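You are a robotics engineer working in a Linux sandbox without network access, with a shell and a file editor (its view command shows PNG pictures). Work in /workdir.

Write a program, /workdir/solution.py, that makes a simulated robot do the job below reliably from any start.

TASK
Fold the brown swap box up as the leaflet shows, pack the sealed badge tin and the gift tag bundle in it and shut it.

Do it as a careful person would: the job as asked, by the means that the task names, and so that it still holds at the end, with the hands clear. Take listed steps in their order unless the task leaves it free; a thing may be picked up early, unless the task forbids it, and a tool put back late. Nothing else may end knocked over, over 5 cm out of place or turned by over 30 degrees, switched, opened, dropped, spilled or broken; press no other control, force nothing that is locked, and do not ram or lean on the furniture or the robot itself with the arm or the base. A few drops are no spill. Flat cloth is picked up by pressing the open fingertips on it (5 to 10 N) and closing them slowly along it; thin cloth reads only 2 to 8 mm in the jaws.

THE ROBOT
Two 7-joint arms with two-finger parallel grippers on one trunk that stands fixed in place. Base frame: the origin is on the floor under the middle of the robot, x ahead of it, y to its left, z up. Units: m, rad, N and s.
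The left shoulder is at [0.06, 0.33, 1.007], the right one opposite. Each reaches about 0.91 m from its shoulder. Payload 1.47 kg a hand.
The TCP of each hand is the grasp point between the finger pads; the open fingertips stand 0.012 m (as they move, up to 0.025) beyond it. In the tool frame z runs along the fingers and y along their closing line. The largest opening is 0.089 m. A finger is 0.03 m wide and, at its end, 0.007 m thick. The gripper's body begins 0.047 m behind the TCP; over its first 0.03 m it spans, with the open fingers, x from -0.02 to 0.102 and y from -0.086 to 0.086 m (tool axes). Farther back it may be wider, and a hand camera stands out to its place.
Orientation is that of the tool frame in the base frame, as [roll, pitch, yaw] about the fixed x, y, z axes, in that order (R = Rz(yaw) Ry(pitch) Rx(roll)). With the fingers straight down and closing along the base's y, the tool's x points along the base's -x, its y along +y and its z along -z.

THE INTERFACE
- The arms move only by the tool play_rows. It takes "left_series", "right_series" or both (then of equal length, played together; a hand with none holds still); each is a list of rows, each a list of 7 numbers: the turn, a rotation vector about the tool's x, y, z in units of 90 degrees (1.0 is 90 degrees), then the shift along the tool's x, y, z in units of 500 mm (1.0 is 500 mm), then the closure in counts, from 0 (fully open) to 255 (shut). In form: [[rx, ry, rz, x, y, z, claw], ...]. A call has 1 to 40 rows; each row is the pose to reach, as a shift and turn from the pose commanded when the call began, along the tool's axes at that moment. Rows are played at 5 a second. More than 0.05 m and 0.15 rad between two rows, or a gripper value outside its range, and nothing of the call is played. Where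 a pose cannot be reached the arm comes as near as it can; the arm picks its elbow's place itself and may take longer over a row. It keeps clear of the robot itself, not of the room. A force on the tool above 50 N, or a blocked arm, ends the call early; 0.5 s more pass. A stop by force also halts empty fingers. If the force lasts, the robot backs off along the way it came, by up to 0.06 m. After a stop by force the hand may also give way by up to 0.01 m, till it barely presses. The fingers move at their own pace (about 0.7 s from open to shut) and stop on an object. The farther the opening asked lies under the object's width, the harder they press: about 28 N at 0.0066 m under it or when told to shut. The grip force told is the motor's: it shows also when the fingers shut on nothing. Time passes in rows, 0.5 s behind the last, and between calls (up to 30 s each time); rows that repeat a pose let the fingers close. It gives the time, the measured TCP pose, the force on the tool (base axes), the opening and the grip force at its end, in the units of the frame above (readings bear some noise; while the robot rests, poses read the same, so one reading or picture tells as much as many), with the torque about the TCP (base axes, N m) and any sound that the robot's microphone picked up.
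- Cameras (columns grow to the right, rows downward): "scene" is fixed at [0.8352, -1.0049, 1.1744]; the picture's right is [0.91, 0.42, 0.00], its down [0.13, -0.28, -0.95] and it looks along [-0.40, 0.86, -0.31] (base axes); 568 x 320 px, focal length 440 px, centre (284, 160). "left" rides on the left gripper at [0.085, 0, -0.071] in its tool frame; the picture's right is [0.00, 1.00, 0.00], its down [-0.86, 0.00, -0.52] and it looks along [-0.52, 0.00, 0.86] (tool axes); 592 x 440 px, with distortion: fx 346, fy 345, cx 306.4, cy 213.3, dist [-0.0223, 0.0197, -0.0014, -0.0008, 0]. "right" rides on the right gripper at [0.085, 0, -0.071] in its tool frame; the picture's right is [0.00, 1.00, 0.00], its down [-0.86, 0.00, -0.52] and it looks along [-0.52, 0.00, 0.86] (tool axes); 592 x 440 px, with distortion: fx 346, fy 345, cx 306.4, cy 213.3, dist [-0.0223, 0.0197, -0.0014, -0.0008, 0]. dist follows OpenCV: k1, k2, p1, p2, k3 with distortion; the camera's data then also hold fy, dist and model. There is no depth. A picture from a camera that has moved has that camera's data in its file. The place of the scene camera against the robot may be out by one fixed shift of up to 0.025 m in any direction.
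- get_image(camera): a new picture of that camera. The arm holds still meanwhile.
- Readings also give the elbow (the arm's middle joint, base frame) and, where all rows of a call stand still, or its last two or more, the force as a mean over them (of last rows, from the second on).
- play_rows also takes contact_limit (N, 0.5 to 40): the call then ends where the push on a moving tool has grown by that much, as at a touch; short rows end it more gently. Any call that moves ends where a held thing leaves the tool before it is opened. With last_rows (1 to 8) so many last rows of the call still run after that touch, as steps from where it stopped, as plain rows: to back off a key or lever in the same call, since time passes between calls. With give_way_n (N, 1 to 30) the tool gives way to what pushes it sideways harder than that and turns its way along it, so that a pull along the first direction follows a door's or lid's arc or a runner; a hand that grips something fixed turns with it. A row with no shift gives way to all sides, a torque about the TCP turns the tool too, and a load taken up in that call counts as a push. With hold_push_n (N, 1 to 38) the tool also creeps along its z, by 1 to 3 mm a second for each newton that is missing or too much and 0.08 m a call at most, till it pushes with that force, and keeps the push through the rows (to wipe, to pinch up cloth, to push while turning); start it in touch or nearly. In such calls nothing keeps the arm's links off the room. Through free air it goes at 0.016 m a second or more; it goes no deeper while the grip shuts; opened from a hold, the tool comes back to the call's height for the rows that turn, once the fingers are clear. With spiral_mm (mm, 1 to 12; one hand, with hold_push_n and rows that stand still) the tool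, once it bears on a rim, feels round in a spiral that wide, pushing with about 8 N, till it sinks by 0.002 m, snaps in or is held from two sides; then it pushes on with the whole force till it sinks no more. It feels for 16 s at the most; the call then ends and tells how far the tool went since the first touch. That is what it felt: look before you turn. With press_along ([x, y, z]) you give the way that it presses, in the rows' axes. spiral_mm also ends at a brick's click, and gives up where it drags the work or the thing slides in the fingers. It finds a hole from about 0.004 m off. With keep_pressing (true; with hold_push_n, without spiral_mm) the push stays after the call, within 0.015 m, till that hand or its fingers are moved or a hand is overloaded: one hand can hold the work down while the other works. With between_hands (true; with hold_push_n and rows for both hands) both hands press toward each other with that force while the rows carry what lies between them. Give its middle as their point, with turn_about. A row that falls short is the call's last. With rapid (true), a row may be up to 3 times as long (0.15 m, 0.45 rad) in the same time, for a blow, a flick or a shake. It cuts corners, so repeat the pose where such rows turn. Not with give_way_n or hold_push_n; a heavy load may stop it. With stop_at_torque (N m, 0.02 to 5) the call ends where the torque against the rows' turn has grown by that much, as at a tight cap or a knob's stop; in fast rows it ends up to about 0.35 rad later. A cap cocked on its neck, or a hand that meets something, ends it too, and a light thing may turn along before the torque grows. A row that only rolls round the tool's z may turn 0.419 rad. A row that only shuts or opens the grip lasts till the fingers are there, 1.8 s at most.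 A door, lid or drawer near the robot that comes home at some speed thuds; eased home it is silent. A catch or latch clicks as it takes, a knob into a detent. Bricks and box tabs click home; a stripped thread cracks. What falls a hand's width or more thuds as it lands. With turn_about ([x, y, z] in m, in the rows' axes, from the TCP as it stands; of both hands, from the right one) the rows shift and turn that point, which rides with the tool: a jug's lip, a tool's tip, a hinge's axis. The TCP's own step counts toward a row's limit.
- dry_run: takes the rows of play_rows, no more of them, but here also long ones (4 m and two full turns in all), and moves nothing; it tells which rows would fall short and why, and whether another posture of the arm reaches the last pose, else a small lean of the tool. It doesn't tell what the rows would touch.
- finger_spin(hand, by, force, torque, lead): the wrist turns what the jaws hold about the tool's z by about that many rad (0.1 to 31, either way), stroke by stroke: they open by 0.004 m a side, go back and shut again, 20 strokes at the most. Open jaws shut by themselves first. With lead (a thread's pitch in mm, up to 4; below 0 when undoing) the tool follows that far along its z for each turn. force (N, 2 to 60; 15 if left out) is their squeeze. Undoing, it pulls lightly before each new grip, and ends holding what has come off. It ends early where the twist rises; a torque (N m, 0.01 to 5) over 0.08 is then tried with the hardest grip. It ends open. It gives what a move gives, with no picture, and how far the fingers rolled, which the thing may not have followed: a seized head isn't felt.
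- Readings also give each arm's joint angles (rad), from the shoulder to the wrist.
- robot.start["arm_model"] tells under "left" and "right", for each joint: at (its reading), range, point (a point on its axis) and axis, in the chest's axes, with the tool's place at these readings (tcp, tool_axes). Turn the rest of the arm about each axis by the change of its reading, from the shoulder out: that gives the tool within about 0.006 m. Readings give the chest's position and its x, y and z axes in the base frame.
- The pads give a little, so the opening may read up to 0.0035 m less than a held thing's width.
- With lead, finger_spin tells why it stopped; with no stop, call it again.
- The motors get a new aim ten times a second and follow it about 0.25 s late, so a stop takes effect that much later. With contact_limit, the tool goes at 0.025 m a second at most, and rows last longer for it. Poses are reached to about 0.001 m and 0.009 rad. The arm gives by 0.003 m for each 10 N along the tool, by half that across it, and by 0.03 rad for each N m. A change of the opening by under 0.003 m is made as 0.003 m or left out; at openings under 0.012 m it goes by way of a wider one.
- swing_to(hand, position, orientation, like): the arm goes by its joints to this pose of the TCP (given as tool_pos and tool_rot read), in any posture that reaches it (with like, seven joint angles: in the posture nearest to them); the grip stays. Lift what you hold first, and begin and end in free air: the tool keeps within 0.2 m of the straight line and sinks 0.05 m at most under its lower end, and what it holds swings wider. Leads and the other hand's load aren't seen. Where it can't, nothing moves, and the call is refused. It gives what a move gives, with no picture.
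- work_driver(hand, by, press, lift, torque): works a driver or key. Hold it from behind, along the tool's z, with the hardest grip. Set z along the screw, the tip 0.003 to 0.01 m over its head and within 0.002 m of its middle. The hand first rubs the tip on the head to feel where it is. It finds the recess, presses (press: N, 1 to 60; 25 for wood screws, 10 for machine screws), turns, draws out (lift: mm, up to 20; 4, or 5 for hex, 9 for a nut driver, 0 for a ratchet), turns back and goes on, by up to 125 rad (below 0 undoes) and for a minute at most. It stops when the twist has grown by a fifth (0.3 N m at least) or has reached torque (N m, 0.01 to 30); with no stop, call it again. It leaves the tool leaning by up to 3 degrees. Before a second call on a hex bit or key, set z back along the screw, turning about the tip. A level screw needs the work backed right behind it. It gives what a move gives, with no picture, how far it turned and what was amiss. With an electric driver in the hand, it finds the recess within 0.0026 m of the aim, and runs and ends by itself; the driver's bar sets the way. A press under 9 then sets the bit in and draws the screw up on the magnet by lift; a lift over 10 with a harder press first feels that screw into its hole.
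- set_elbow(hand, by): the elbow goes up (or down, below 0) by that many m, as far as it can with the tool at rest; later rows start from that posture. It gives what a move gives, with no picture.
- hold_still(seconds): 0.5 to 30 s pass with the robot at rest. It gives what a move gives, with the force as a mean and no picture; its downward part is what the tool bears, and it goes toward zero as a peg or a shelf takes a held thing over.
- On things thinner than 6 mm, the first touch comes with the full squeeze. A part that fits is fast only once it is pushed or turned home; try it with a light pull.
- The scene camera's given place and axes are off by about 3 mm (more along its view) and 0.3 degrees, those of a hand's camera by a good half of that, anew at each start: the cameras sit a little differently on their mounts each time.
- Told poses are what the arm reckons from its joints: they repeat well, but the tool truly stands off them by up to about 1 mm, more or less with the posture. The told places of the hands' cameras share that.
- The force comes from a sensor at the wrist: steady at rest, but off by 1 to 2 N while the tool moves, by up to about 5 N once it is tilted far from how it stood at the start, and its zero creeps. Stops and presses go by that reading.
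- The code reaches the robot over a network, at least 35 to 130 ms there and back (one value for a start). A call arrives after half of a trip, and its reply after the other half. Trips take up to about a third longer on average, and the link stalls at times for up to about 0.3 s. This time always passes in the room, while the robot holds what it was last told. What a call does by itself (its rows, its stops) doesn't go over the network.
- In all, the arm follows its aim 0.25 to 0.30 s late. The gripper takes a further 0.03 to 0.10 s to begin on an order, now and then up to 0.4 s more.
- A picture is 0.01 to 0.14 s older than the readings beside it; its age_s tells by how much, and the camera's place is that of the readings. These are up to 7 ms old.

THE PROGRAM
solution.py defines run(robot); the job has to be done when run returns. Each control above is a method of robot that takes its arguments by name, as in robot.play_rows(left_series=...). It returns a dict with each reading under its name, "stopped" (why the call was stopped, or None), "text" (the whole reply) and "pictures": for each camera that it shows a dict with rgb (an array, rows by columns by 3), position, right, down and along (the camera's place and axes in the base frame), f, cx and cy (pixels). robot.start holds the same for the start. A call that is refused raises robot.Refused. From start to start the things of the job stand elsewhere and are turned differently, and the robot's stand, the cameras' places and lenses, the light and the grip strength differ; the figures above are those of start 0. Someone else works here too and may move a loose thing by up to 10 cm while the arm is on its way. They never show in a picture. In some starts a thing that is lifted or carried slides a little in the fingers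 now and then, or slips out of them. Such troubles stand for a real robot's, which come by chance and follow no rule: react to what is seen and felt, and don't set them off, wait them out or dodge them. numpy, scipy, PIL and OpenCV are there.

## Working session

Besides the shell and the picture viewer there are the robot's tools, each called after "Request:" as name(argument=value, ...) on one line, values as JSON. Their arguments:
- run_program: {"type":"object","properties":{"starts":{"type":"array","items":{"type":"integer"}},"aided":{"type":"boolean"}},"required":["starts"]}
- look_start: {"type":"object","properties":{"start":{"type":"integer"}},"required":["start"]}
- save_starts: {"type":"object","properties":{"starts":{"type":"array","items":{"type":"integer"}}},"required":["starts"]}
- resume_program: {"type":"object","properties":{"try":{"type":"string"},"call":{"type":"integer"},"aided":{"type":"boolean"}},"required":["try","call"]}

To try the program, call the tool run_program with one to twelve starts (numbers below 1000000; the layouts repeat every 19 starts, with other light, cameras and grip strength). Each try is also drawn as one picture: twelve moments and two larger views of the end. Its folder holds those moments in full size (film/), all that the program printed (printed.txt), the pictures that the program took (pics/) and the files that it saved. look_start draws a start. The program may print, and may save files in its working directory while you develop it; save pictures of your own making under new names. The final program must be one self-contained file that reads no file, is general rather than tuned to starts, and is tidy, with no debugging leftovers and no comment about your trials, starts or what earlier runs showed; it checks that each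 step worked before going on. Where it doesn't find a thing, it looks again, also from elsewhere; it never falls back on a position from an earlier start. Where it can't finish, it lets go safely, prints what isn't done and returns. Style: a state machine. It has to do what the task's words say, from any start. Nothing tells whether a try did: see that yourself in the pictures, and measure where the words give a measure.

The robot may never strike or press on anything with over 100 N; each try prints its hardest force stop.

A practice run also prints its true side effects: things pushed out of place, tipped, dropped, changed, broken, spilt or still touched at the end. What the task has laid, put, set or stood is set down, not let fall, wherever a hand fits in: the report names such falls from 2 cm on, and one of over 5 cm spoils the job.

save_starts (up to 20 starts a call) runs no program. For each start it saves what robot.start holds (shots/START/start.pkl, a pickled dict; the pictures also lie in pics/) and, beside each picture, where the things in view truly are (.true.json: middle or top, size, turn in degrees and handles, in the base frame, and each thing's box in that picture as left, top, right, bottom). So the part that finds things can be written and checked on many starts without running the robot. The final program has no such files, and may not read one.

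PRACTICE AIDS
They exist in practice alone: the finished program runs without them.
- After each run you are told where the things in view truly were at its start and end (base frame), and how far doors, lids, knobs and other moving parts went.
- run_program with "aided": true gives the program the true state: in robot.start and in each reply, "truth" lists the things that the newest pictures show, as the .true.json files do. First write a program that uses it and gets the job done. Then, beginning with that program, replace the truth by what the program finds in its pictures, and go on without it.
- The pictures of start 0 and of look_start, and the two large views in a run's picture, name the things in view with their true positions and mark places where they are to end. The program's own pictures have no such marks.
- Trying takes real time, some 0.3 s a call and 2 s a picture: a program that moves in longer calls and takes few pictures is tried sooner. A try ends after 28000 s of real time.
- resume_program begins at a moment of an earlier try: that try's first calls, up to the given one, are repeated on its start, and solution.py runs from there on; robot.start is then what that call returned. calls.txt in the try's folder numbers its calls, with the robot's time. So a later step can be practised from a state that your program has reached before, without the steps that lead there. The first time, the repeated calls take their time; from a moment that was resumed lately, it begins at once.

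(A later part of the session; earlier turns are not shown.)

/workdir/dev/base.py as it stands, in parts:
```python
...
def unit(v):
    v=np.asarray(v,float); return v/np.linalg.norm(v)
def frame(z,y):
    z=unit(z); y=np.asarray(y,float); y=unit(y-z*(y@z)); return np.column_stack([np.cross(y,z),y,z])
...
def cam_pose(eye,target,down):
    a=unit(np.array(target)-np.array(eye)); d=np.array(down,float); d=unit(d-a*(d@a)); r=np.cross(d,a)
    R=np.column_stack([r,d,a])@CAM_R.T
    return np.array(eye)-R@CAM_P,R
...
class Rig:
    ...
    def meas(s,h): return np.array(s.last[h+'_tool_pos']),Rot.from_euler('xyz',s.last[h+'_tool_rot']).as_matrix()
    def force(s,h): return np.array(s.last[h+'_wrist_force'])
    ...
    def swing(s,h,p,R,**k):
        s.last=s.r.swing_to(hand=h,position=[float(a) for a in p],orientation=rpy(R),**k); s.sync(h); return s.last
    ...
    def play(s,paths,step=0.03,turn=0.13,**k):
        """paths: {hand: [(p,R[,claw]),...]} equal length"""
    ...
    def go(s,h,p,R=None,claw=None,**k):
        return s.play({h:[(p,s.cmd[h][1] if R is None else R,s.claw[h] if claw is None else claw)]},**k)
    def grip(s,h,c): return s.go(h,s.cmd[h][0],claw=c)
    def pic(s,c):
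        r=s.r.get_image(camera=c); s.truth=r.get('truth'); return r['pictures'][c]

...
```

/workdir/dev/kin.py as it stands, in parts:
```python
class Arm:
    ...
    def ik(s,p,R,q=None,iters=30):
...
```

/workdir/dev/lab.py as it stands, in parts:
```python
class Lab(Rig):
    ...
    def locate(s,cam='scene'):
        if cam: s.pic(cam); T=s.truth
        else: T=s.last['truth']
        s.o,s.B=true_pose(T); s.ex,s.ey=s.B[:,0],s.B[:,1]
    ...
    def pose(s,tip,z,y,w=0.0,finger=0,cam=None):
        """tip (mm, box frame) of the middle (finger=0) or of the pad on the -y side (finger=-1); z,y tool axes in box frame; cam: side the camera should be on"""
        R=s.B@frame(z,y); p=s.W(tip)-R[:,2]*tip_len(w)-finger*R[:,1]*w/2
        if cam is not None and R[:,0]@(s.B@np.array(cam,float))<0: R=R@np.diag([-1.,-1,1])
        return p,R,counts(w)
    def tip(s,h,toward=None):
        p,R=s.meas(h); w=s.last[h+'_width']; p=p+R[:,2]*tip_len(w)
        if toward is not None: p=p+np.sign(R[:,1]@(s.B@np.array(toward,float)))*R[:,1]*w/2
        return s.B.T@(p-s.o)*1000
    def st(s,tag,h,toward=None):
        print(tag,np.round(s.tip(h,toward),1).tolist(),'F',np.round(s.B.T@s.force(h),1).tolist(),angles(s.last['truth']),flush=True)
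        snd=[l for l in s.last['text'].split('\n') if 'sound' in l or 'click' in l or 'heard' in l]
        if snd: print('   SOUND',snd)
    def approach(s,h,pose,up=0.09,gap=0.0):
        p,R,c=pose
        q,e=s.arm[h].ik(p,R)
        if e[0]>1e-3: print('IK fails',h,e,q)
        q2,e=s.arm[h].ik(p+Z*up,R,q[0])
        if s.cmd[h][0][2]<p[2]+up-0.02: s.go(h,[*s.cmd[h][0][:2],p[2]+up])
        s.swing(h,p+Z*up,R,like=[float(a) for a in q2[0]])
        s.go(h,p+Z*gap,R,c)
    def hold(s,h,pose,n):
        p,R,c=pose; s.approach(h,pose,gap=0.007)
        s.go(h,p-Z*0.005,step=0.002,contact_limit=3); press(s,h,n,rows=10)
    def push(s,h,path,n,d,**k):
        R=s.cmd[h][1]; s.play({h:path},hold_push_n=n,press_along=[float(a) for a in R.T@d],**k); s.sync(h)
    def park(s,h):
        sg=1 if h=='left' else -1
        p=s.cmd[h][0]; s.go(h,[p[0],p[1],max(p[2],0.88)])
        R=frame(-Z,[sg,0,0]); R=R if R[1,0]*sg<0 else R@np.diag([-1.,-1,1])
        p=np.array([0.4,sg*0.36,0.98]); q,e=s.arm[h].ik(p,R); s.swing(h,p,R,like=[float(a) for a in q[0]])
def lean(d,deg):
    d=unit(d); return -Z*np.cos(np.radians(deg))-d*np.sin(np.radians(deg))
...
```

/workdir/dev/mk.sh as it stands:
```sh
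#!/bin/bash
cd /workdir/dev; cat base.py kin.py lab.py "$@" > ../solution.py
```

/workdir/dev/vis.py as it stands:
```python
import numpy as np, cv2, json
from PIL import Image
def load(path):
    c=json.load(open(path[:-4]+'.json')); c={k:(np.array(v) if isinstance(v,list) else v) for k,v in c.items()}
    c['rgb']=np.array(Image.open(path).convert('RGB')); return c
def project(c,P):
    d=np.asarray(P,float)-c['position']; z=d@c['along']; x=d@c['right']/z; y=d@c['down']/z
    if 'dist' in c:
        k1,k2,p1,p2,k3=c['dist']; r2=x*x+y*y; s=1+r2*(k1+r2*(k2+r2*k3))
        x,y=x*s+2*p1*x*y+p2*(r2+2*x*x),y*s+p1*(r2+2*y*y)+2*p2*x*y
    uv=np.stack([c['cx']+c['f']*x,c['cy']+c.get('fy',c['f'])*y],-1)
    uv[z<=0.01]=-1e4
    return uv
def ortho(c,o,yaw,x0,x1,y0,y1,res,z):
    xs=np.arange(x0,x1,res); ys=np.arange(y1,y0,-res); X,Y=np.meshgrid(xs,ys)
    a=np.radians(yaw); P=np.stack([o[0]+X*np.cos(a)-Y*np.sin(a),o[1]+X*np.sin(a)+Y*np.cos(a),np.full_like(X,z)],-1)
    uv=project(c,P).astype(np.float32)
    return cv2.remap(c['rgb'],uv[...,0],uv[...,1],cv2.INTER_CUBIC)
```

View /workdir/start0/pics/000_scene.png

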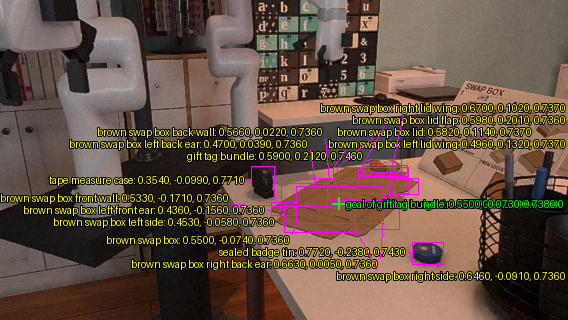

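```bash
cd /workdir; ls pics | head -50; ls shots/0 shots/0/pics; python3 -c "
import json,glob
for f in glob.glob('shots/2/pics/*.true.json'):
    T=json.load(open(f)); 
    T=T if isinstance(T,list) else T.get('things',T)
    print(f)
    for t in T:
        if 'swap box ' not in t['name'] or 'lid flap' in t['name']: print('  ',t)
"
```

```text
leaf0.png
leaf1.png
leaf2.png
m_left_0.png
m_left_1.png
m_right_0.png
m_right_1.png
m_scene_0.png
m_scene_1.png
o.png
o0.png
o1.png
s.png
shots/0:
pics
start.pkl

shots/0/pics:
000_left.json
000_left.png
000_left.true.json
000_right.json
000_right.png
000_right.true.json
000_scene.json
000_scene.png
000_scene.true.json
shots/2/pics/000_scene.true.json
   {'name': 'brown swap box', 'centre': [0.6, 0.011, 0.736], 'size': [0.153, 0.153, 0.003], 'yaw': -30.0, 'tilt': 0, 'foot_top_z': [0.735, 0.738], 'box': [196, 215, 313, 258]}
   {'name': 'sealed badge tin', 'centre': [0.878, -0.065, 0.743], 'size': [0.054, 0.054, 0.017], 'yaw': 90.0, 'tilt': 0, 'foot_top_z': [0.735, 0.752], 'box': [399, 245, 434, 269]}
   {'name': 'gift tag bundle', 'centre': [0.476, 0.161, 0.743], 'size': [0.048, 0.08, 0.017], 'yaw': -24.0, 'tilt': 0, 'foot_top_z': [0.735, 0.752], 'box': [194, 195, 231, 213]}
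   {'name': 'tape measure case', 'centre': [0.389, 0.007, 0.771], 'size': [0.072, 0.028, 0.072], 'yaw': -30.0, 'tilt': 0, 'foot_top_z': [0.735, 0.807], 'box': [129, 191, 163, 234]}
shots/2/pics/000_right.true.json
   {'name': 'brown swap box', 'centre': [0.6, 0.011, 0.736], 'size': [0.153, 0.153, 0.003], 'yaw': -30.0, 'tilt': 0, 'foot_top_z': [0.735, 0.738], 'box': [340, 146, 505, 283]}
   {'name': 'sealed badge tin', 'centre': [0.878, -0.065, 0.743], 'size': [0.054, 0.054, 0.017], 'yaw': 90.0, 'tilt': 0, 'foot_top_z': [0.735, 0.752], 'box': [334, 347, 366, 374]}
   {'name': 'gift tag bundle', 'centre': [0.476, 0.161, 0.743], 'size': [0.048, 0.08, 0.017], 'yaw': -24.0, 'tilt': 0, 'foot_top_z': [0.735, 0.752], 'box': [527, 96, 613, 162]}
   {'name': 'tape measure case', 'centre': [0.389, 0.007, 0.771], 'size': [0.072, 0.028, 0.072], 'yaw': -30.0, 'tilt': 0, 'foot_top_z': [0.735, 0.807], 'box': [418, 5, 506, 91]}
shots/2/pics/000_left.true.json
   {'name': 'brown swap box', 'centre': [0.6, 0.011, 0.736], 'size': [0.153, 0.153, 0.003], 'yaw': -30.0, 'tilt': 0, 'foot_top_z': [0.735, 0.738], 'box': [93, 161, 234, 287]}
   {'name': 'sealed badge tin', 'centre': [0.878, -0.065, 0.743], 'size': [0.054, 0.054, 0.017], 'yaw': 90.0, 'tilt': 0, 'foot_top_z': [0.735, 0.752], 'box': [159, 354, 168, 373]}
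   {'name': 'gift tag bundle', 'centre': [0.476, 0.161, 0.743], 'size': [0.048, 0.08, 0.017], 'yaw': -24.0, 'tilt': 0, 'foot_top_z': [0.735, 0.752], 'box': [223, 116, 297, 177]}
   {'name': 'tape measure case', 'centre': [0.389, 0.007, 0.771], 'size': [0.072, 0.028, 0.072], 'yaw': -30.0, 'tilt': 0, 'foot_top_z': [0.735, 0.807], 'box': [66, 39, 133, 115]}
```

```bash
cd /workdir; ls runs; ls runs/014*; cat runs/014*/calls.txt | head -30; cat runs/014*/printed.txt | tail -30
```

```text
002_start6
003_start2
004_start10
005_start10
006_start10
007_start10
008_start10
009_start10
010_start10
011_start10
012_start10
013_start10
014_start10
calls.txt
film
film.png
pics
printed.txt
solution.py
1 0.1 s get_image
2 0.9 s play_rows
3 3.1 s swing_to
4 6.2 s swing_to
5 7.5 s play_rows
6 9.0 s play_rows
7 11.6 s play_rows
8 17.4 s swing_to
9 18.9 s play_rows
10 19.0 s get_image
11 20.4 s play_rows
12 22.2 s play_rows
13 23.6 s play_rows
14 24.5 s play_rows
15 25.9 s play_rows
16 28.2 s play_rows
17 29.2 s play_rows
18 30.3 s play_rows
19 31.4 s play_rows
20 32.4 s play_rows
21 33.5 s play_rows
22 34.5 s play_rows
23 35.5 s play_rows
24 36.6 s play_rows
25 37.7 s play_rows
26 38.7 s play_rows
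27 39.6 s play_rows
table [-127.6, -14.8, 0.9] F [-0.4, 0.2, -0.1]  | box [0.557, 0.013, 0.736] -22.0 tilt 0
table4 [-127.3, -14.2, 0.8] F [-0.9, -2.1, 4.8]  | box [0.557, 0.013, 0.736] -22.0 tilt 0
near [-122.9, -14.9, 0.7] F [-1.7, 0.1, 2.8]  | box [0.557, 0.013, 0.736] -22.0 tilt 0
push [-118.4, -14.0, 0.5] F [-9.1, -2.5, 6.2]  | box [0.557, 0.013, 0.736] -22.0 tilt 0
push [-116.1, -14.0, 0.6] F [-11.8, -1.5, 5.8]  | box [0.56, 0.013, 0.736] -22.0 tilt 0
[-0.87522965  0.83305045 23.7       ]
lift [-114.7, -14.2, 0.8] F [-11.1, -0.9, 2.2]  | box [0.561, 0.013, 0.736] -22.0 tilt 0
    corner z 0.0 0.0
lift [-113.5, -15.0, 2.3] F [-10.6, -0.6, -0.8] LS=2 | box [0.562, 0.012, 0.736] -21.0 tilt 0
    corner z 1.4 1.9
lift [-112.5, -15.4, 4.4] F [-11.6, -1.4, -0.9] LS=5 | box [0.562, 0.012, 0.736] -21.0 tilt 0
    corner z 3.7 4.9
lift [-111.9, -15.6, 7.1] F [-11.8, -0.7, -1.2] LS=9 | box [0.563, 0.012, 0.736] -21.0 tilt 0
    corner z 6.5 8.6
lift [-111.1, -15.7, 9.6] F [-12.4, -1.3, -1.6] LS=12 | box [0.563, 0.011, 0.736] -21.0 tilt 0
    corner z 9.0 11.9
lift [-109.8, -15.8, 11.9] F [-12.8, -1.3, -2.1] LS=15 | box [0.563, 0.011, 0.736] -21.0 tilt 0
    corner z 11.3 15.0
lift [-108.9, -15.9, 15.1] F [-13.2, -2.4, -0.5] LS=20 | box [0.564, 0.011, 0.736] -21.0 tilt 0
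    corner z 14.5 19.5
lift [-107.0, -15.8, 18.6] F [-13.1, -3.0, 0.5] LS=25 | box [0.564, 0.011, 0.736] -21.0 tilt 0
    corner z 18.2 24.8
lift [-104.9, -15.9, 22.4] F [-13.2, -2.8, 2.2] LS=30 | box [0.564, 0.011, 0.736] -21.0 tilt 0
    corner z 22.0 30.4
lift [-103.0, -15.6, 25.2] F [-13.5, -3.6, 3.7] LS=35 | box [0.564, 0.011, 0.736] -21.0 tilt 0
    corner z 25.1 35.2
off [-110.9, -15.4, 24.7] F [0.1, 0.4, 0.1] LS=12 | box [0.564, 0.011, 0.736] -21.0 tilt 0
```

```bash
cd /workdir; cat > dev/lay.py <<'EOF'
import json,glob,numpy as np,cv2,pickle
def things(k):
    T={}
    for f in sorted(glob.glob(f'/workdir/shots/{k}/pics/*.true.json')):
        L=json.load(open(f)); L=L if isinstance(L,list) else L['things']
        for t in L: T[t['name']]=t
    return T
if __name__=='__main__':
  for k in range(19):
    T=things(k)
    print(k,*[f"{n[:9]} {T[n]['centre'][0]:.3f} {T[n]['centre'][1]:.3f} {T[n].get('yaw')} |" for n in T if 'swap box ' not in n and 'centre' in T[n]])
EOF
python3 dev/lay.py; python3 - <<'EOF'
import pickle
s=pickle.load(open('/workdir/shots/2/start.pkl','rb'))
print(s.keys()); print(s['text'][:3000])
EOF
```

```text
0 brown swa 0.550 -0.074 -10.0 | sealed ba 0.772 -0.238 100.0 | gift tag  0.590 0.212 131.0 | tape meas 0.354 -0.099 -30.0 |
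1 brown swa 0.546 0.045 -35.0 | sealed ba 0.757 -0.054 149.0 | gift tag  0.573 0.302 -123.0 | tape meas 0.319 0.007 -30.0 |
2 brown swa 0.600 0.011 -30.0 | sealed ba 0.878 -0.065 90.0 | gift tag  0.476 0.161 -24.0 | tape meas 0.389 0.007 -30.0 |
3 brown swa 0.555 0.085 -27.0 | sealed ba 0.729 -0.003 113.0 | gift tag  0.500 0.278 62.0 | tape meas 0.354 0.042 -30.0 |
4 brown swa 0.500 -0.249 116.0 | sealed ba 0.474 -0.531 149.0 | gift tag  0.523 -0.057 17.0 | felt pen 0.535 -0.668 -90.0 | tape meas 0.280 -0.121 -75.0 |
5 brown swa 0.606 0.158 -22.0 | sealed ba 0.838 -0.064 157.0 | gift tag  0.639 0.344 30.0 | tape meas 0.389 0.077 -30.0 |
6 brown swa 0.553 -0.165 -148.0 | sealed ba 0.821 -0.133 -95.0 | gift tag  0.563 0.134 98.0 | tape meas 0.354 -0.099 -30.0 | box leafl 0.809 0.230 -38.0 |
7 brown swa 0.599 -0.119 -32.0 | sealed ba 0.828 -0.063 -57.0 | gift tag  0.621 0.287 -26.0 | tape meas 0.319 0.007 -30.0 |
8 brown swa 0.525 0.100 -39.0 | sealed ba 0.788 -0.113 87.0 | gift tag  0.622 0.253 -51.0 | tape meas 0.319 0.007 -30.0 |
9 brown swa 0.412 -0.348 -119.0 | sealed ba 0.675 -0.509 61.0 | gift tag  0.469 -0.156 -70.0 | felt pen 0.596 -0.626 -90.0 | black cad 0.565 -0.647 -90.0 |
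10 brown swa 0.553 0.015 -22.0 | sealed ba 0.817 0.031 -119.0 | gift tag  0.451 0.208 -78.0 | tape meas 0.319 0.007 -30.0 |
11 brown swa 0.553 -0.003 -34.0 | sealed ba 0.750 -0.041 -16.0 | gift tag  0.578 0.240 163.0 | tape meas 0.319 0.007 -30.0 |
12 brown swa 0.512 0.020 -29.0 | sealed ba 0.753 0.079 176.0 | gift tag  0.495 0.319 -7.0 | tape meas 0.319 0.077 -30.0 |
13 brown swa 0.641 0.015 176.0 | sealed ba 0.695 0.259 95.0 | gift tag  0.509 0.197 151.0 | tape meas 0.389 0.007 -30.0 |
14 brown swa 0.633 0.000 178.0 | sealed ba 0.812 -0.084 93.0 | gift tag  0.508 0.161 152.0 | tape meas 0.354 -0.099 -30.0 |
15 brown swa 0.533 -0.060 -35.0 | sealed ba 0.760 -0.134 -151.0 | gift tag  0.398 0.138 -39.0 | tape meas 0.319 0.007 -30.0 |
16 brown swa 0.438 -0.284 -169.0 | sealed ba 0.686 -0.620 162.0 | gift tag  0.619 -0.182 -92.0 | felt pen 0.544 -0.716 -91.0 | tape meas 0.280 -0.221 -75.0 |
17 brown swa 0.581 0.003 -32.0 | sealed ba 0.861 0.020 -51.0 | gift tag  0.425 0.154 -167.0 | tape meas 0.319 0.077 -30.0 | felt pen 0.886 -0.129 -44.0 |
18 brown swa 0.536 0.009 -31.0 | sealed ba 0.719 -0.080 -81.0 | gift tag  0.432 0.191 62.0 | tape meas 0.319 0.007 -30.0 |
dict_keys(['stopped', 'text', 'clock', 'left_tool_pos', 'left_tool_rot', 'left_wrist_force', 'left_ft_torque', 'left_width', 'left_gripper_force', 'left_joint angles', 'left_elbow', 'right_tool_pos', 'right_tool_rot', 'right_wrist_force', 'right_ft_torque', 'right_width', 'right_gripper_force', 'right_joint angles', 'right_elbow', 'chest position', 'chest axes', 'pictures', 'arm_model'])
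clock: 0.0
left_tool_pos: [0.4105, 0.2141, 1.0669]
left_tool_rot: [3.138, -0.002, -3.138]
left_wrist_force: [0.0, 0.0, 0.0]
left_ft_torque: [0.0, 0.0, 0.0]
left_width: 0.0887
left_gripper_force: 0.1
left_joint angles: [1.236, -0.524, -0.705, 2.107, -0.333, 1.459, -2.498]
left_elbow: [0.055, 0.447, 1.281]
right_tool_pos: [0.4415, -0.1388, 1.0472]
right_tool_rot: [-3.141, 0.0, 3.141]
right_wrist_force: [0.0, 0.0, 0.0]
right_ft_torque: [0.0, 0.0, 0.0]
right_width: 0.0887
right_gripper_force: 0.0
right_joint angles: [1.133, -0.22, -0.6, 2.0, -0.127, 1.325, -2.567]
right_elbow: [0.0779, -0.362, 1.302]
chest position: [-0.0001, -0.0002, 1.007]
chest axes: [[1.0, 0.0, 0.0], [0.0, 1.0, 0.0], [0.0, 0.0, 1.0]]
```

View /workdir/runs/014_start10/film.png

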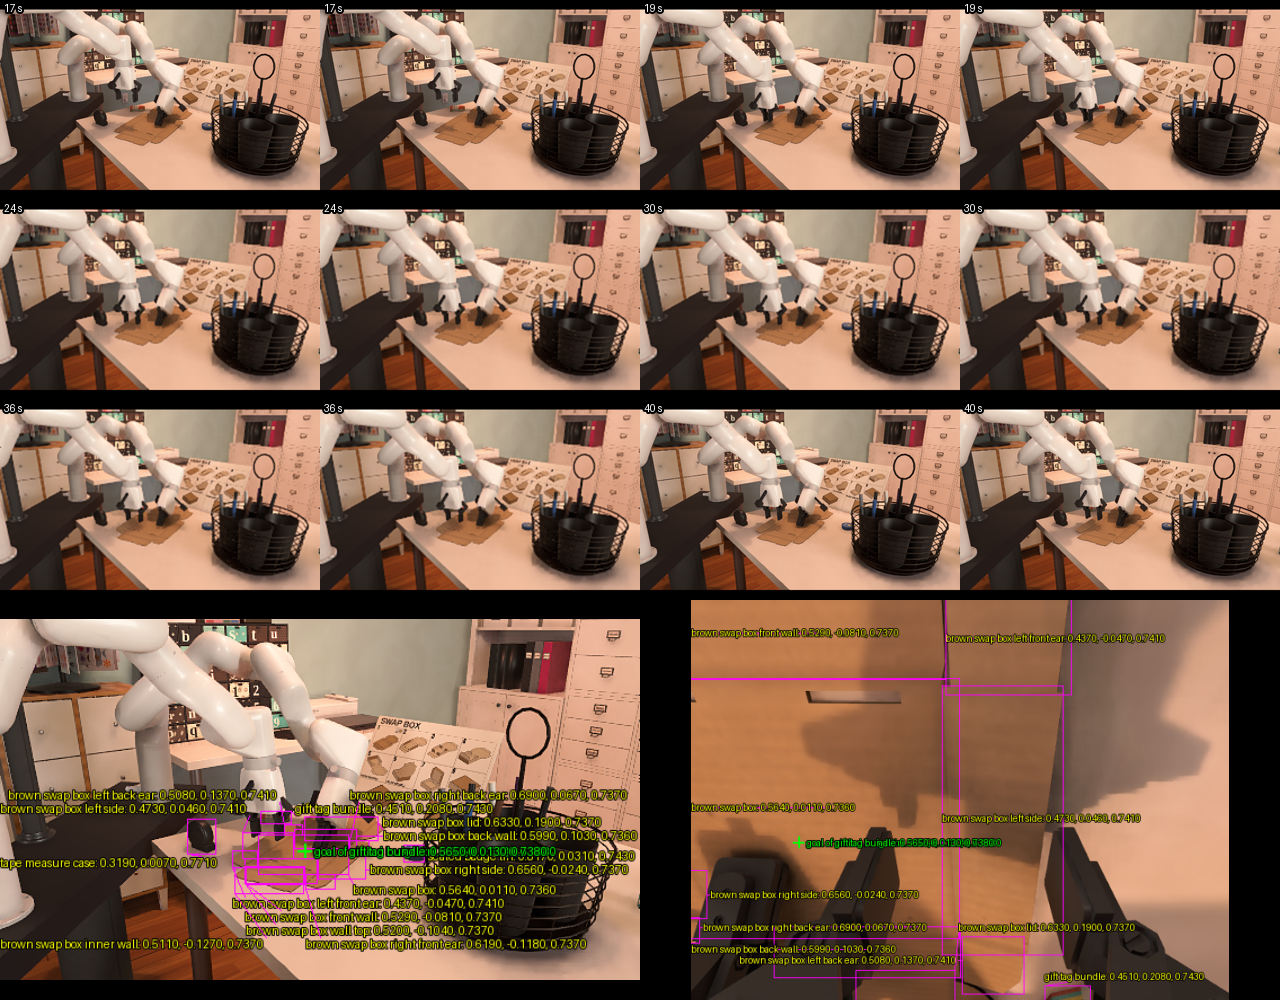

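```bash
cd /workdir; cat > dev/e10.py <<'EOF'
def run(robot):
    g=Lab(robot)
    def sw(h,p,R):
        q,e=g.arm[h].ik(np.array(p),R); print(h,e); g.swing(h,p,R,like=[float(a) for a in q[0]])
    out=[]
    p0=np.array([0.48,0.12,0.95])
    p,R=cam_pose([0.48,-0.2,1.03],[0.48,0.12,1.01],[0,0,-1]); sw('right',p,R)
    for y in ([1,0,0],[0,1,0]):
        R=frame(-Z,y)
        if R[0,0]<-0.5 or R[1,0]>0.5: R=R@np.diag([-1.,-1,1])
        sw('left',p0,R)
        for c in (0,128,255):
            g.grip('left',c); robot.hold_still(seconds=0.5); pic=g.pic('right'); out.append((g.meas('left'),g.last['left_width'],pic))
    pickle.dump(out,open('grip.pkl','wb'))
EOF
dev/mk.sh e10.py
```

```text
(no output)
```

Request:
run_program(starts=[10], aided=true)

```text
start 10: the program crashed; ended at 0 s after 1 calls; force stops 0; side effects: none; picture: runs/015_start10/film.png
truly, at the start (base frame, m): brown swap box middle [0.553, 0.015, 0.736], turned -22.0 degrees; sealed badge tin middle [0.817, 0.031, 0.743], turned -119.0 degrees; brown swap box inside top [0.554, 0.016, 0.738], turned -22.0 degrees; gift tag bundle middle [0.451, 0.208, 0.743], turned -78.0 degrees; brown swap box left lid wing middle [0.544, 0.228, 0.736], turned to 0.0 degrees (shut 90.0, open 0.0); brown swap box left back ear middle [0.499, 0.142, 0.736], turned to 0.0 degrees (shut 90.0, open 0.0); brown swap box inner wall middle [0.498, -0.122, 0.736], turned to 0.0 degrees (shut 90.0, open 0.0); brown swap box wall top middle [0.507, -0.099, 0.736], turned to 0.0 degrees (shut 90.0, open 0.0); brown swap box front wall middle [0.517, -0.076, 0.736], turned to -0.0 degrees (shut 90.0, open 0.0); brown swap box lid middle [0.625, 0.192, 0.736], turned to 0.0 degrees (shut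 90.0, open 0.0); brown swap box lid flap middle [0.658, 0.274, 0.736], turned to 0.0 degrees (shut 90.0, open 0.0); brown swap box left front ear middle [0.425, -0.042, 0.736], turned to -0.0 degrees (shut 90.0, open 0.0); brown swap box back wall middle [0.59, 0.106, 0.736], turned to -0.0 degrees (shut 90.0, open 0.0); brown swap box right front ear middle [0.607, -0.115, 0.736], turned to -0.0 degrees (shut 90.0, open 0.0); brown swap box left side middle [0.462, 0.051, 0.736], turned to 0.0 degrees (shut 90.0, open 0.0); tape measure case middle [0.319, 0.007, 0.771], turned -30.0 degrees
truly, at the end (base frame, m): brown swap box middle [0.553, 0.015, 0.736], turned -22.0 degrees; sealed badge tin middle [0.817, 0.031, 0.743], turned -119.0 degrees; brown swap box inside top [0.554, 0.016, 0.738], turned -22.0 degrees; gift tag bundle middle [0.451, 0.208, 0.743], turned -78.0 degrees; brown swap box left lid wing middle [0.544, 0.228, 0.736], turned to 0.0 degrees (shut 90.0, open 0.0); brown swap box left back ear middle [0.499, 0.142, 0.736], turned to 0.0 degrees (shut 90.0, open 0.0); brown swap box inner wall middle [0.498, -0.122, 0.736], turned to 0.0 degrees (shut 90.0, open 0.0); brown swap box wall top middle [0.507, -0.099, 0.736], turned to 0.0 degrees (shut 90.0, open 0.0); brown swap box front wall middle [0.517, -0.076, 0.736], turned to -0.0 degrees (shut 90.0, open 0.0); brown swap box lid middle [0.625, 0.192, 0.736], turned to 0.0 degrees (shut 90.0, open 0.0); brown swap box lid flap middle [0.658, 0.274, 0.736], turned to 0.0 degrees (shut 90.0, open 0.0); brown swap box left front ear middle [0.425, -0.042, 0.736], turned to -0.0 degrees (shut 90.0, open 0.0); brown swap box back wall middle [0.59, 0.106, 0.736], turned to -0.0 degrees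 (shut 90.0, open 0.0); brown swap box right front ear middle [0.607, -0.115, 0.736], turned to -0.0 degrees (shut 90.0, open 0.0); brown swap box left side middle [0.462, 0.051, 0.736], turned to 0.0 degrees (shut 90.0, open 0.0); tape measure case middle [0.319, 0.007, 0.771], turned -30.0 degrees
truly, parts that move: brown swap box left lid wing turns from 90 (shut) to 0 (open) degrees: 0 at the start, 0 to 0 on the way, 0 at the end; brown swap box left back ear turns from 90 (shut) to 0 (open) degrees: 0 at the start, 0 to 0 on the way, 0 at the end; brown swap box inner wall turns from 90 (shut) to 0 (open) degrees: 0 at the start, 0 to 0 on the way, 0 at the end; brown swap box wall top turns from 90 (shut) to 0 (open) degrees: 0 at the start, 0 to 0 on the way, 0 at the end; brown swap box front wall turns from 90 (shut) to 0 (open) degrees: -0 at the start, -0 to -0 on the way, -0 at the end; brown swap box lid turns from 90 (shut) to 0 (open) degrees: 0 at the start, 0 to 0 on the way, 0 at the end; brown swap box lid flap turns from 90 (shut) to 0 (open) degrees: 0 at the start, 0 to 0 on the way, 0 at the end; brown swap box left front ear turns from 90 (shut) to 0 (open) degrees: -0 at the start, -0 to -0 on the way, -0 at the end
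right [3.66188276e-05]
Traceback (most recent call last):
  File "solution.py", line 189, in run
    p,R=cam_pose([0.48,-0.2,1.03],[0.48,0.12,1.01],[0,0,-1]); sw('right',p,R)
                                                              ~~^^^^^^^^^^^^^
  File "solution.py", line 186, in sw
    q,e=g.arm[h].ik(np.array(p),R); print(h,e); g.swing(h,p,R,like=[float(a) for a in q[0]])
                                                ~~~~~~~^^^^^^^^^^^^^^^^^^^^^^^^^^^^^^^^^^^^^
  File "solution.py", line 28, in swing
    s.last=s.r.swing_to(hand=h,position=[float(a) for a in p],orientation=rpy(R),**k); s.sync(h); return s.last
           ~~~~~~~~~~~~^^^^^^^^^^^^^^^^^^^^^^^^^^^^^^^^^^^^^^^^^^^^^^^^^^^^^^^^^^^^^^
Refused: it found no way there; nothing moved
```

```bash
cd /workdir; sed -i 's/\[0.48,0.12,1.01\],\[0,0,-1\])/[0.48,0.12,1.01],[0,0,1])/' dev/e10.py; dev/mk.sh e10.py
```

```text
(no output)
```

Request:
run_program(starts=[10], aided=true)

```text
start 10: the program ran to its end; ended at 24 s after 21 calls; force stops 0; side effects: none; picture: runs/016_start10/film.png
truly, at the start (base frame, m): brown swap box middle [0.553, 0.015, 0.736], turned -22.0 degrees; sealed badge tin middle [0.817, 0.031, 0.743], turned -119.0 degrees; brown swap box inside top [0.554, 0.016, 0.738], turned -22.0 degrees; gift tag bundle middle [0.451, 0.208, 0.743], turned -78.0 degrees; brown swap box left lid wing middle [0.544, 0.228, 0.736], turned to 0.0 degrees (shut 90.0, open 0.0); brown swap box left back ear middle [0.499, 0.142, 0.736], turned to 0.0 degrees (shut 90.0, open 0.0); brown swap box inner wall middle [0.498, -0.122, 0.736], turned to 0.0 degrees (shut 90.0, open 0.0); brown swap box wall top middle [0.507, -0.099, 0.736], turned to 0.0 degrees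 (shut 90.0, open 0.0); brown swap box front wall middle [0.517, -0.076, 0.736], turned to -0.0 degrees (shut 90.0, open 0.0); brown swap box lid middle [0.625, 0.192, 0.736], turned to 0.0 degrees (shut 90.0, open 0.0); brown swap box lid flap middle [0.658, 0.274, 0.736], turned to 0.0 degrees (shut 90.0, open 0.0); brown swap box left front ear middle [0.425, -0.042, 0.736], turned to -0.0 degrees (shut 90.0, open 0.0); brown swap box back wall middle [0.59, 0.106, 0.736], turned to -0.0 degrees (shut 90.0, open 0.0); brown swap box right front ear middle [0.607, -0.115, 0.736], turned to -0.0 degrees (shut 90.0, open 0.0); brown swap box left side middle [0.462, 0.051, 0.736], turned to 0.0 degrees (shut 90.0, open 0.0); tape measure case middle [0.319, 0.007, 0.771], turned -30.0 degrees
truly, at the end (base frame, m): brown swap box middle [0.553, 0.015, 0.736], turned -22.0 degrees; sealed badge tin middle [0.817, 0.031, 0.743], turned -119.0 degrees; brown swap box inside top [0.554, 0.016, 0.738], turned -22.0 degrees; gift tag bundle middle [0.451, 0.208, 0.743], turned -78.0 degrees; brown swap box left back ear middle [0.499, 0.142, 0.736], turned to 0.0 degrees (shut 90.0, open 0.0); brown swap box left side middle [0.462, 0.051, 0.736], turned to 0.0 degrees (shut 90.0, open 0.0); brown swap box back wall middle [0.59, 0.106, 0.736], turned to -0.0 degrees (shut 90.0, open 0.0); brown swap box left lid wing middle [0.544, 0.228, 0.736], turned to 0.0 degrees (shut 90.0, open 0.0); brown swap box lid middle [0.625, 0.192, 0.736], turned to 0.0 degrees (shut 90.0, open 0.0); tape measure case middle [0.319, 0.007, 0.771], turned -30.0 degrees; brown swap box left front ear middle [0.425, -0.042, 0.736], turned to -0.0 degrees (shut 90.0, open 0.0); brown swap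 box front wall middle [0.517, -0.076, 0.736], turned to -0.0 degrees (shut 90.0, open 0.0); brown swap box right back ear middle [0.681, 0.069, 0.736], turned to 0.0 degrees (shut 90.0, open 0.0); brown swap box right side middle [0.644, -0.022, 0.736], turned to 0.0 degrees (shut 90.0, open 0.0); brown swap box wall top middle [0.507, -0.099, 0.736], turned to 0.0 degrees (shut 90.0, open 0.0); brown swap box right lid wing middle [0.708, 0.162, 0.736], turned to 0.0 degrees (shut 90.0, open 0.0)
truly, parts that move: brown swap box left lid wing turns from 90 (shut) to 0 (open) degrees: 0 at the start, 0 to 0 on the way, 0 at the end; brown swap box left back ear turns from 90 (shut) to 0 (open) degrees: 0 at the start, 0 to 0 on the way, 0 at the end; brown swap box inner wall turns from 90 (shut) to 0 (open) degrees: 0 at the start, 0 to 0 on the way, 0 at the end; brown swap box wall top turns from 90 (shut) to 0 (open) degrees: 0 at the start, 0 to 0 on the way, 0 at the end; brown swap box front wall turns from 90 (shut) to 0 (open) degrees: -0 at the start, -0 to -0 on the way, -0 at the end; brown swap box lid turns from 90 (shut) to 0 (open) degrees: 0 at the start, 0 to 0 on the way, 0 at the end; brown swap box lid flap turns from 90 (shut) to 0 (open) degrees: 0 at the start, 0 to 0 on the way, 0 at the end; brown swap box left front ear turns from 90 (shut) to 0 (open) degrees: -0 at the start, -0 to -0 on the way, -0 at the end
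right [8.12718663e-05]
left [4.45117637e-06]
left [4.46023074e-06]
```

```bash
cd /workdir; cat > dev/t2.py <<'EOF'
import pickle,numpy as np,cv2,sys
sys.path.insert(0,'/workdir/dev')
from vis import project
from PIL import Image
out=pickle.load(open('/workdir/runs/016_start10/grip.pkl','rb'))
ims=[]
for k,((p,R),w,pic) in enumerate(out):
    if k in (1,4,3): pass
    c={a:(np.array(b) if isinstance(b,list) else b) for a,b in pic.items()}
    ax=R[:,1] if k<3 else R[:,0]
    u=np.arange(-0.11,0.13,0.0006); v=np.arange(-0.26,0.04,0.0006); U,V=np.meshgrid(u,v)
    P=p+U[...,None]*ax+V[...,None]*R[:,2]
    uv=project(c,P).astype(np.float32); m=cv2.remap(c['rgb'],uv[...,0],uv[...,1],cv2.INTER_CUBIC)
    m=(255*(m/255.)**0.6).astype(np.uint8)
    for a in np.arange(-0.1,0.125,0.02):
        x=int(round((a+0.11)/0.0006)); m[::4,x]=(0,255,0); cv2.putText(m,f'{a*1000:.0f}',(x-10,10),0,0.3,(255,0,0))
    for a in np.arange(-0.24,0.04,0.02):
        y=int(round((a+0.26)/0.0006)); m[y,::4]=(0,255,0); cv2.putText(m,f'{a*1000:.0f}',(0,y),0,0.3,(255,0,0))
    ims.append(m); print(w)
Image.fromarray(np.vstack([np.hstack(ims[:3]),np.hstack(ims[3:])])).save('/workdir/pics/s.png')
EOF
python3 dev/t2.py
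```

```text
0.0887
0.0448
0.0
0.0887
0.0445
0.0
```

View /workdir/pics/s.png

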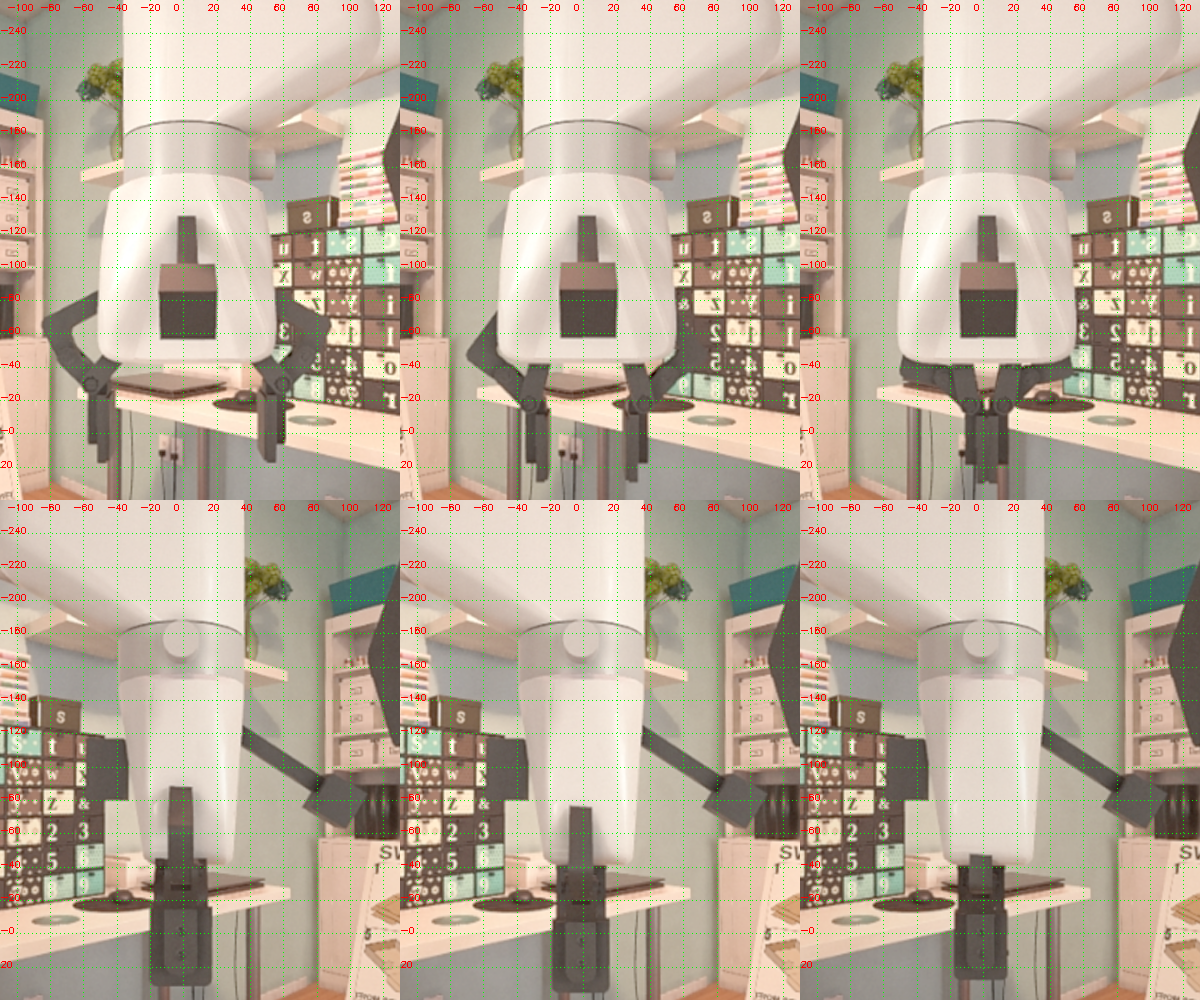

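```bash
cd /workdir
cat > dev/sk.py <<'EOF'
def sind(a): return np.sin(np.radians(a))
def cosd(a): return np.cos(np.radians(a))
def edge_lift(g,h,hinge,n,L,cam,H=13,top=48,w=0.06,ds=4.5,verbose=False):
    hinge=np.array(hinge,float)
    P=lambda s,z,phi=4.5: g.pose(hinge+n*s+Z*z,lean(n,phi),-n,w=w,finger=-1,cam=cam)
    sz=lambda: ((g.tip(h,n)-hinge)@n,g.tip(h,n)[2])
    g.approach(h,P(L+8,6)); g.go(h,*P(L+8,-5),step=0.002,contact_limit=5)
    g.push(h,[g.cmd[h]]*3,4,-Z); z0=sz()[1]
    g.go(h,*P(L+2,z0))
    g.push(h,[g.cmd[h]]*4,H,g.B@unit(-n-0.1*Z))
    g.push(h,[g.cmd[h]]*4,H,g.B@unit(-n)); g.st('push',h,n)
    s0,z0=sz(); th=0
    while th<top:
        p,R=g.cmd[h]; t=th+np.degrees(ds/L)/2; tang=-n*sind(t)+Z*cosd(t); ax=-n*cosd(t)-Z*sind(t)
        g.push(h,[(p+g.B@tang*ds/1000*(j+1)/3,R) for j in range(3)],H,g.B@ax)
        s,z=sz(); th=np.degrees(np.arcsin(np.clip((z-z0)/L,-1,1)))
        if verbose: g.st(f'lift {th:.0f} hinge {s-L*cosd(th):.1f}',h,n)
        if -g.force(h)@(g.B@ax)<H/2: print('slipped'); break
    g.st(f'top {th:.0f} hinge {s-L*cosd(th):.1f}',h,n)
    g.go(h,g.cmd[h][0]+g.B@n*(L*(1-cosd(th))+10)/1000); g.st('off',h,n)
def sweep(g,h,hinge,n,L,cam,phi0=25,th0=12,top=133,w=0.06,below=7,verbose=False):
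    hinge=np.array(hinge,float)
    P=lambda s,z,phi: g.pose(hinge+n*s+Z*z,lean(n,phi),-n,w=w,finger=-1,cam=cam)
    def at(th):
        phi=np.interp(th,[45,90],[phi0,3]); b=np.interp(th,[th0,30,60],[below-2,below,below+2])
        a=min(b,b)  # contact this far up the pad
        if th+phi<90:
            s=L*cosd(th)+1.5*sind(th)-a*sind(phi); z=1.5+L*sind(th)-1.5*cosd(th)-a*cosd(phi)
        else:
            r=L-a; s=r*cosd(th)+1.5*sind(th); z=1.5+r*sind(th)-1.5*cosd(th)
        return P(s,max(z,3+6*sind(phi)),phi)
    p,R,c=at(th0)
    g.go(h,p+g.B@n*0.008+Z*0.02,R,c); g.play({h:[(p+g.B@n*0.008,R,c),(p,R,c)]},step=0.01)
    ths=list(np.linspace(th0,top,25)[1:])
    if verbose:
        for k in range(0,24,4): g.play({h:[at(t) for t in ths[k:k+4]]}); g.st(f'sweep {ths[k+3]:.0f}',h,n)
    else: g.play({h:[at(t) for t in ths]}); g.st('swept',h,n)
    g.play({h:[at(t) for t in (115,95,70)]}); p=g.cmd[h][0]
    g.go(h,p+g.B@n*0.005+Z*0.03); g.st('released',h,n)
EOF
cat > dev/e11.py <<'EOF'
def run(robot):
    g=Lab(robot); g.locate()
    g.park('right')
    g.hold('left',g.pose((0,35,3),lean(Y,42),Y,cam=X),28); g.st('hold','left'); print(g.B.T@g.force('left'))
    h='right'
    for n in (-X,X):
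        g.locate(None)
        edge_lift(g,h,n*76.5-Y*15,n,43.5,-Y,verbose=True)
        g.locate(None)
        sweep(g,h,n*76.5-Y*15,n,43.5,-Y,phi0=25 if n[0]<0 else 15,verbose=True)
    g.pic('scene')
EOF
sed -i 's/lab.py "/lab.py sk.py "/' dev/mk.sh; dev/mk.sh e11.py
```

```text
(no output)
```

Request:
run_program(starts=[10], aided=true)

```text
start 10: the program ran to its end; ended at 91 s after 62 calls; force stops 0; side effects: swap box is still touched; picture: runs/017_start10/film.png
truly, at the start (base frame, m): brown swap box middle [0.553, 0.015, 0.736], turned -22.0 degrees; sealed badge tin middle [0.817, 0.031, 0.743], turned -119.0 degrees; brown swap box inside top [0.554, 0.016, 0.738], turned -22.0 degrees; gift tag bundle middle [0.451, 0.208, 0.743], turned -78.0 degrees; brown swap box left lid wing middle [0.544, 0.228, 0.736], turned to 0.0 degrees (shut 90.0, open 0.0); brown swap box left back ear middle [0.499, 0.142, 0.736], turned to 0.0 degrees (shut 90.0, open 0.0); brown swap box inner wall middle [0.498, -0.122, 0.736], turned to 0.0 degrees (shut 90.0, open 0.0); brown swap box wall top middle [0.507, -0.099, 0.736], turned to 0.0 degrees (shut 90.0, open 0.0); brown swap box front wall middle [0.517, -0.076, 0.736], turned to -0.0 degrees (shut 90.0, open 0.0); brown swap box lid middle [0.625, 0.192, 0.736], turned to 0.0 degrees (shut 90.0, open 0.0); brown swap box lid flap middle [0.658, 0.274, 0.736], turned to 0.0 degrees (shut 90.0, open 0.0); brown swap box left front ear middle [0.425, -0.042, 0.736], turned to -0.0 degrees (shut 90.0, open 0.0); brown swap box back wall middle [0.59, 0.106, 0.736], turned to -0.0 degrees (shut 90.0, open 0.0); brown swap box right front ear middle [0.607, -0.115, 0.736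], turned to -0.0 degrees (shut 90.0, open 0.0); brown swap box left side middle [0.462, 0.051, 0.736], turned to 0.0 degrees (shut 90.0, open 0.0); tape measure case middle [0.319, 0.007, 0.771], turned -30.0 degrees
truly, at the end (base frame, m): brown swap box middle [0.56, 0.013, 0.736], turned -22.0 degrees; sealed badge tin middle [0.817, 0.031, 0.743], turned -119.0 degrees; brown swap box inside top [0.56, 0.014, 0.738], turned -22.0 degrees; gift tag bundle middle [0.451, 0.208, 0.743], turned -78.0 degrees; brown swap box back wall middle [0.597, 0.104, 0.737], turned to 0.1 degrees (shut 90.0, open 0.0); brown swap box right side middle [0.651, -0.024, 0.74], turned to 9.8 degrees (shut 90.0, open 0.0); brown swap box left back ear middle [0.518, 0.135, 0.756], turned to -1.2 degrees (shut 90.0, open 0.0); brown swap box left side middle [0.482, 0.044, 0.757], turned to 68.8 degrees (shut 90.0, open 0.0); brown swap box right back ear middle [0.687, 0.067, 0.74], turned to 0.0 degrees (shut 90.0, open 0.0); brown swap box right front ear middle [0.613, -0.117, 0.74], turned to 0.0 degrees (shut 90.0, open 0.0); brown swap box front wall middle [0.523, -0.078, 0.737], turned to 0.0 degrees (shut 90.0, open 0.0); brown swap box lid middle [0.631, 0.19, 0.737], turned to -0.1 degrees (shut 90.0, open 0.0); brown swap box wall top middle [0.514, -0.101, 0.737], turned to -0.0 degrees (shut 90.0, open 0.0); brown swap box inner wall middle [0.504, -0.124, 0.737], turned to -0.0 degrees (shut 90.0, open 0.0); brown swap box left lid wing middle [0.551, 0.226, 0.737], turned to 0.0 degrees (shut 90.0, open 0.0); brown swap box right lid wing middle [0.714, 0.16, 0.737], turned to -0.0 degrees (shut 90.0, open 0.0)
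truly, parts that move: brown swap box left lid wing turns from 90 (shut) to 0 (open) degrees: 0 at the start, 0 to 0 on the way, 0 at the end; brown swap box left back ear turns from 90 (shut) to 0 (open) degrees: 0 at the start, -1.8 to 0 on the way, -1.2 at the end; brown swap box inner wall turns from 90 (shut) to 0 (open) degrees: 0 at the start, 0 to 0 on the way, -0 at the end; brown swap box wall top turns from 90 (shut) to 0 (open) degrees: 0 at the start, 0 to 0 on the way, -0 at the end; brown swap box front wall turns from 90 (shut) to 0 (open) degrees: -0 at the start, -0 to -0 on the way, 0 at the end; brown swap box lid turns from 90 (shut) to 0 (open) degrees: 0 at the start, -0.1 to 0 on the way, -0.1 at the end; brown swap box lid flap turns from 90 (shut) to 0 (open) degrees: 0 at the start, 0 to 0 on the way, 0 at the end; brown swap box left front ear turns from 90 (shut) to 0 (open) degrees: -0 at the start, -1.8 to -0 on the way, -1.2 at the end
11, 0.736] -20.0 tilt 0
sweep 93 [-71.3, -15.0, 33.8] F [-4.0, 0.5, 0.0] LS=100 | box [0.567, 0.011, 0.736] -20.0 tilt 0
sweep 113 [-60.5, -15.4, 31.2] F [-4.4, 0.4, -0.6] LS=118 | box [0.567, 0.011, 0.736] -20.0 tilt 0
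sweep 133 [-50.9, -15.6, 27.1] F [-6.3, -1.1, 2.3] LS=136 LFE=-2 LBE=-2 | box [0.567, 0.011, 0.736] -20.0 tilt 0
released [-86.8, -15.7, 60.9] F [0.3, 0.3, -0.3] LS=69 LFE=-1 LBE=-1 | box [0.567, 0.011, 0.736] -20.0 tilt 0
push [114.6, -17.0, 0.9] F [10.5, 0.2, 1.0] LS=69 LBE=-1 | box [0.564, 0.012, 0.736] -21.0 tilt 0
lift 4 hinge -7.1 [112.8, -18.2, 3.9] F [11.4, -0.2, -0.7] LS=69 RS=4 LBE=-1 | box [0.562, 0.013, 0.736] -21.0 tilt 0
lift 10 hinge -8.0 [111.4, -19.2, 8.2] F [11.8, 0.4, -1.7] LS=69 RS=9 LBE=-1 | box [0.561, 0.013, 0.736] -21.0 tilt 0
lift 14 hinge -9.0 [109.7, -19.6, 11.3] F [12.3, -0.1, -1.7] LS=69 RS=14 LBE=-1 | box [0.561, 0.013, 0.736] -22.0 tilt 0
lift 21 hinge -9.7 [107.4, -19.9, 16.6] F [12.1, -1.1, -0.6] LS=69 RS=21 LBE=-1 | box [0.56, 0.013, 0.736] -22.0 tilt 0
lift 27 hinge -10.4 [104.8, -20.0, 20.8] F [12.7, -0.8, 0.8] LS=69 RS=28 LBE=-1 | box [0.56, 0.013, 0.736] -22.0 tilt 0
lift 35 hinge -10.4 [101.8, -20.1, 25.8] F [11.7, -1.8, 2.3] LS=69 RS=35 LBE=-1 | box [0.56, 0.013, 0.736] -22.0 tilt 0
lift 42 hinge -10.6 [98.3, -19.9, 29.9] F [12.0, -2.9, 4.8] LS=69 RS=42 LBE=-1 | box [0.559, 0.013, 0.736] -22.0 tilt 0
lift 49 hinge -10.7 [94.3, -19.7, 33.8] F [11.3, -3.9, 6.1] LS=69 RS=50 LBE=-1 | box [0.559, 0.013, 0.736] -22.0 tilt 0
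top 49 hinge -10.7 [94.3, -19.7, 33.8] F [11.3, -3.9, 6.1] LS=69 RS=50 LBE=-1 | box [0.559, 0.013, 0.736] -22.0 tilt 0
off [106.8, -15.3, 25.1] F [0.6, 0.0, -0.1] LS=69 RS=21 LBE=-1 | box [0.559, 0.013, 0.736] -22.0 tilt 0
sweep 32 [101.6, -11.2, 9.7] F [-0.2, 0.2, -0.1] LS=69 RS=9 LBE=-1 | box [0.56, 0.013, 0.736] -22.0 tilt 0
sweep 52 [91.8, -11.8, 20.0] F [-0.2, 0.2, -0.4] LS=69 RS=10 LBE=-1 | box [0.56, 0.013, 0.736] -22.0 tilt 0
sweep 72 [79.4, -12.0, 26.7] F [0.5, 0.3, -0.3] LS=69 RS=10 LFE=-1 LBE=-1 | box [0.56, 0.013, 0.736] -22.0 tilt 0
sweep 93 [67.1, -12.1, 29.7] F [0.1, 0.0, -0.5] LS=69 RS=10 LFE=-1 LBE=-1 | box [0.56, 0.013, 0.736] -22.0 tilt 0
sweep 113 [54.0, -12.0, 27.2] F [0.5, 0.2, 0.0] LS=69 RS=10 LFE=-1 LBE=-1 | box [0.56, 0.013, 0.736] -22.0 tilt 0
sweep 133 [43.6, -12.3, 22.5] F [0.1, 0.5, -0.3] LS=69 RS=10 LFE=-1 LBE=-1 | box [0.56, 0.013, 0.736] -22.0 tilt 0
released [86.8, -12.1, 56.0] F [0.4, 0.1, -0.4] LS=69 RS=10 LBE=-1 | box [0.56, 0.013, 0.736] -22.0 tilt 0
```

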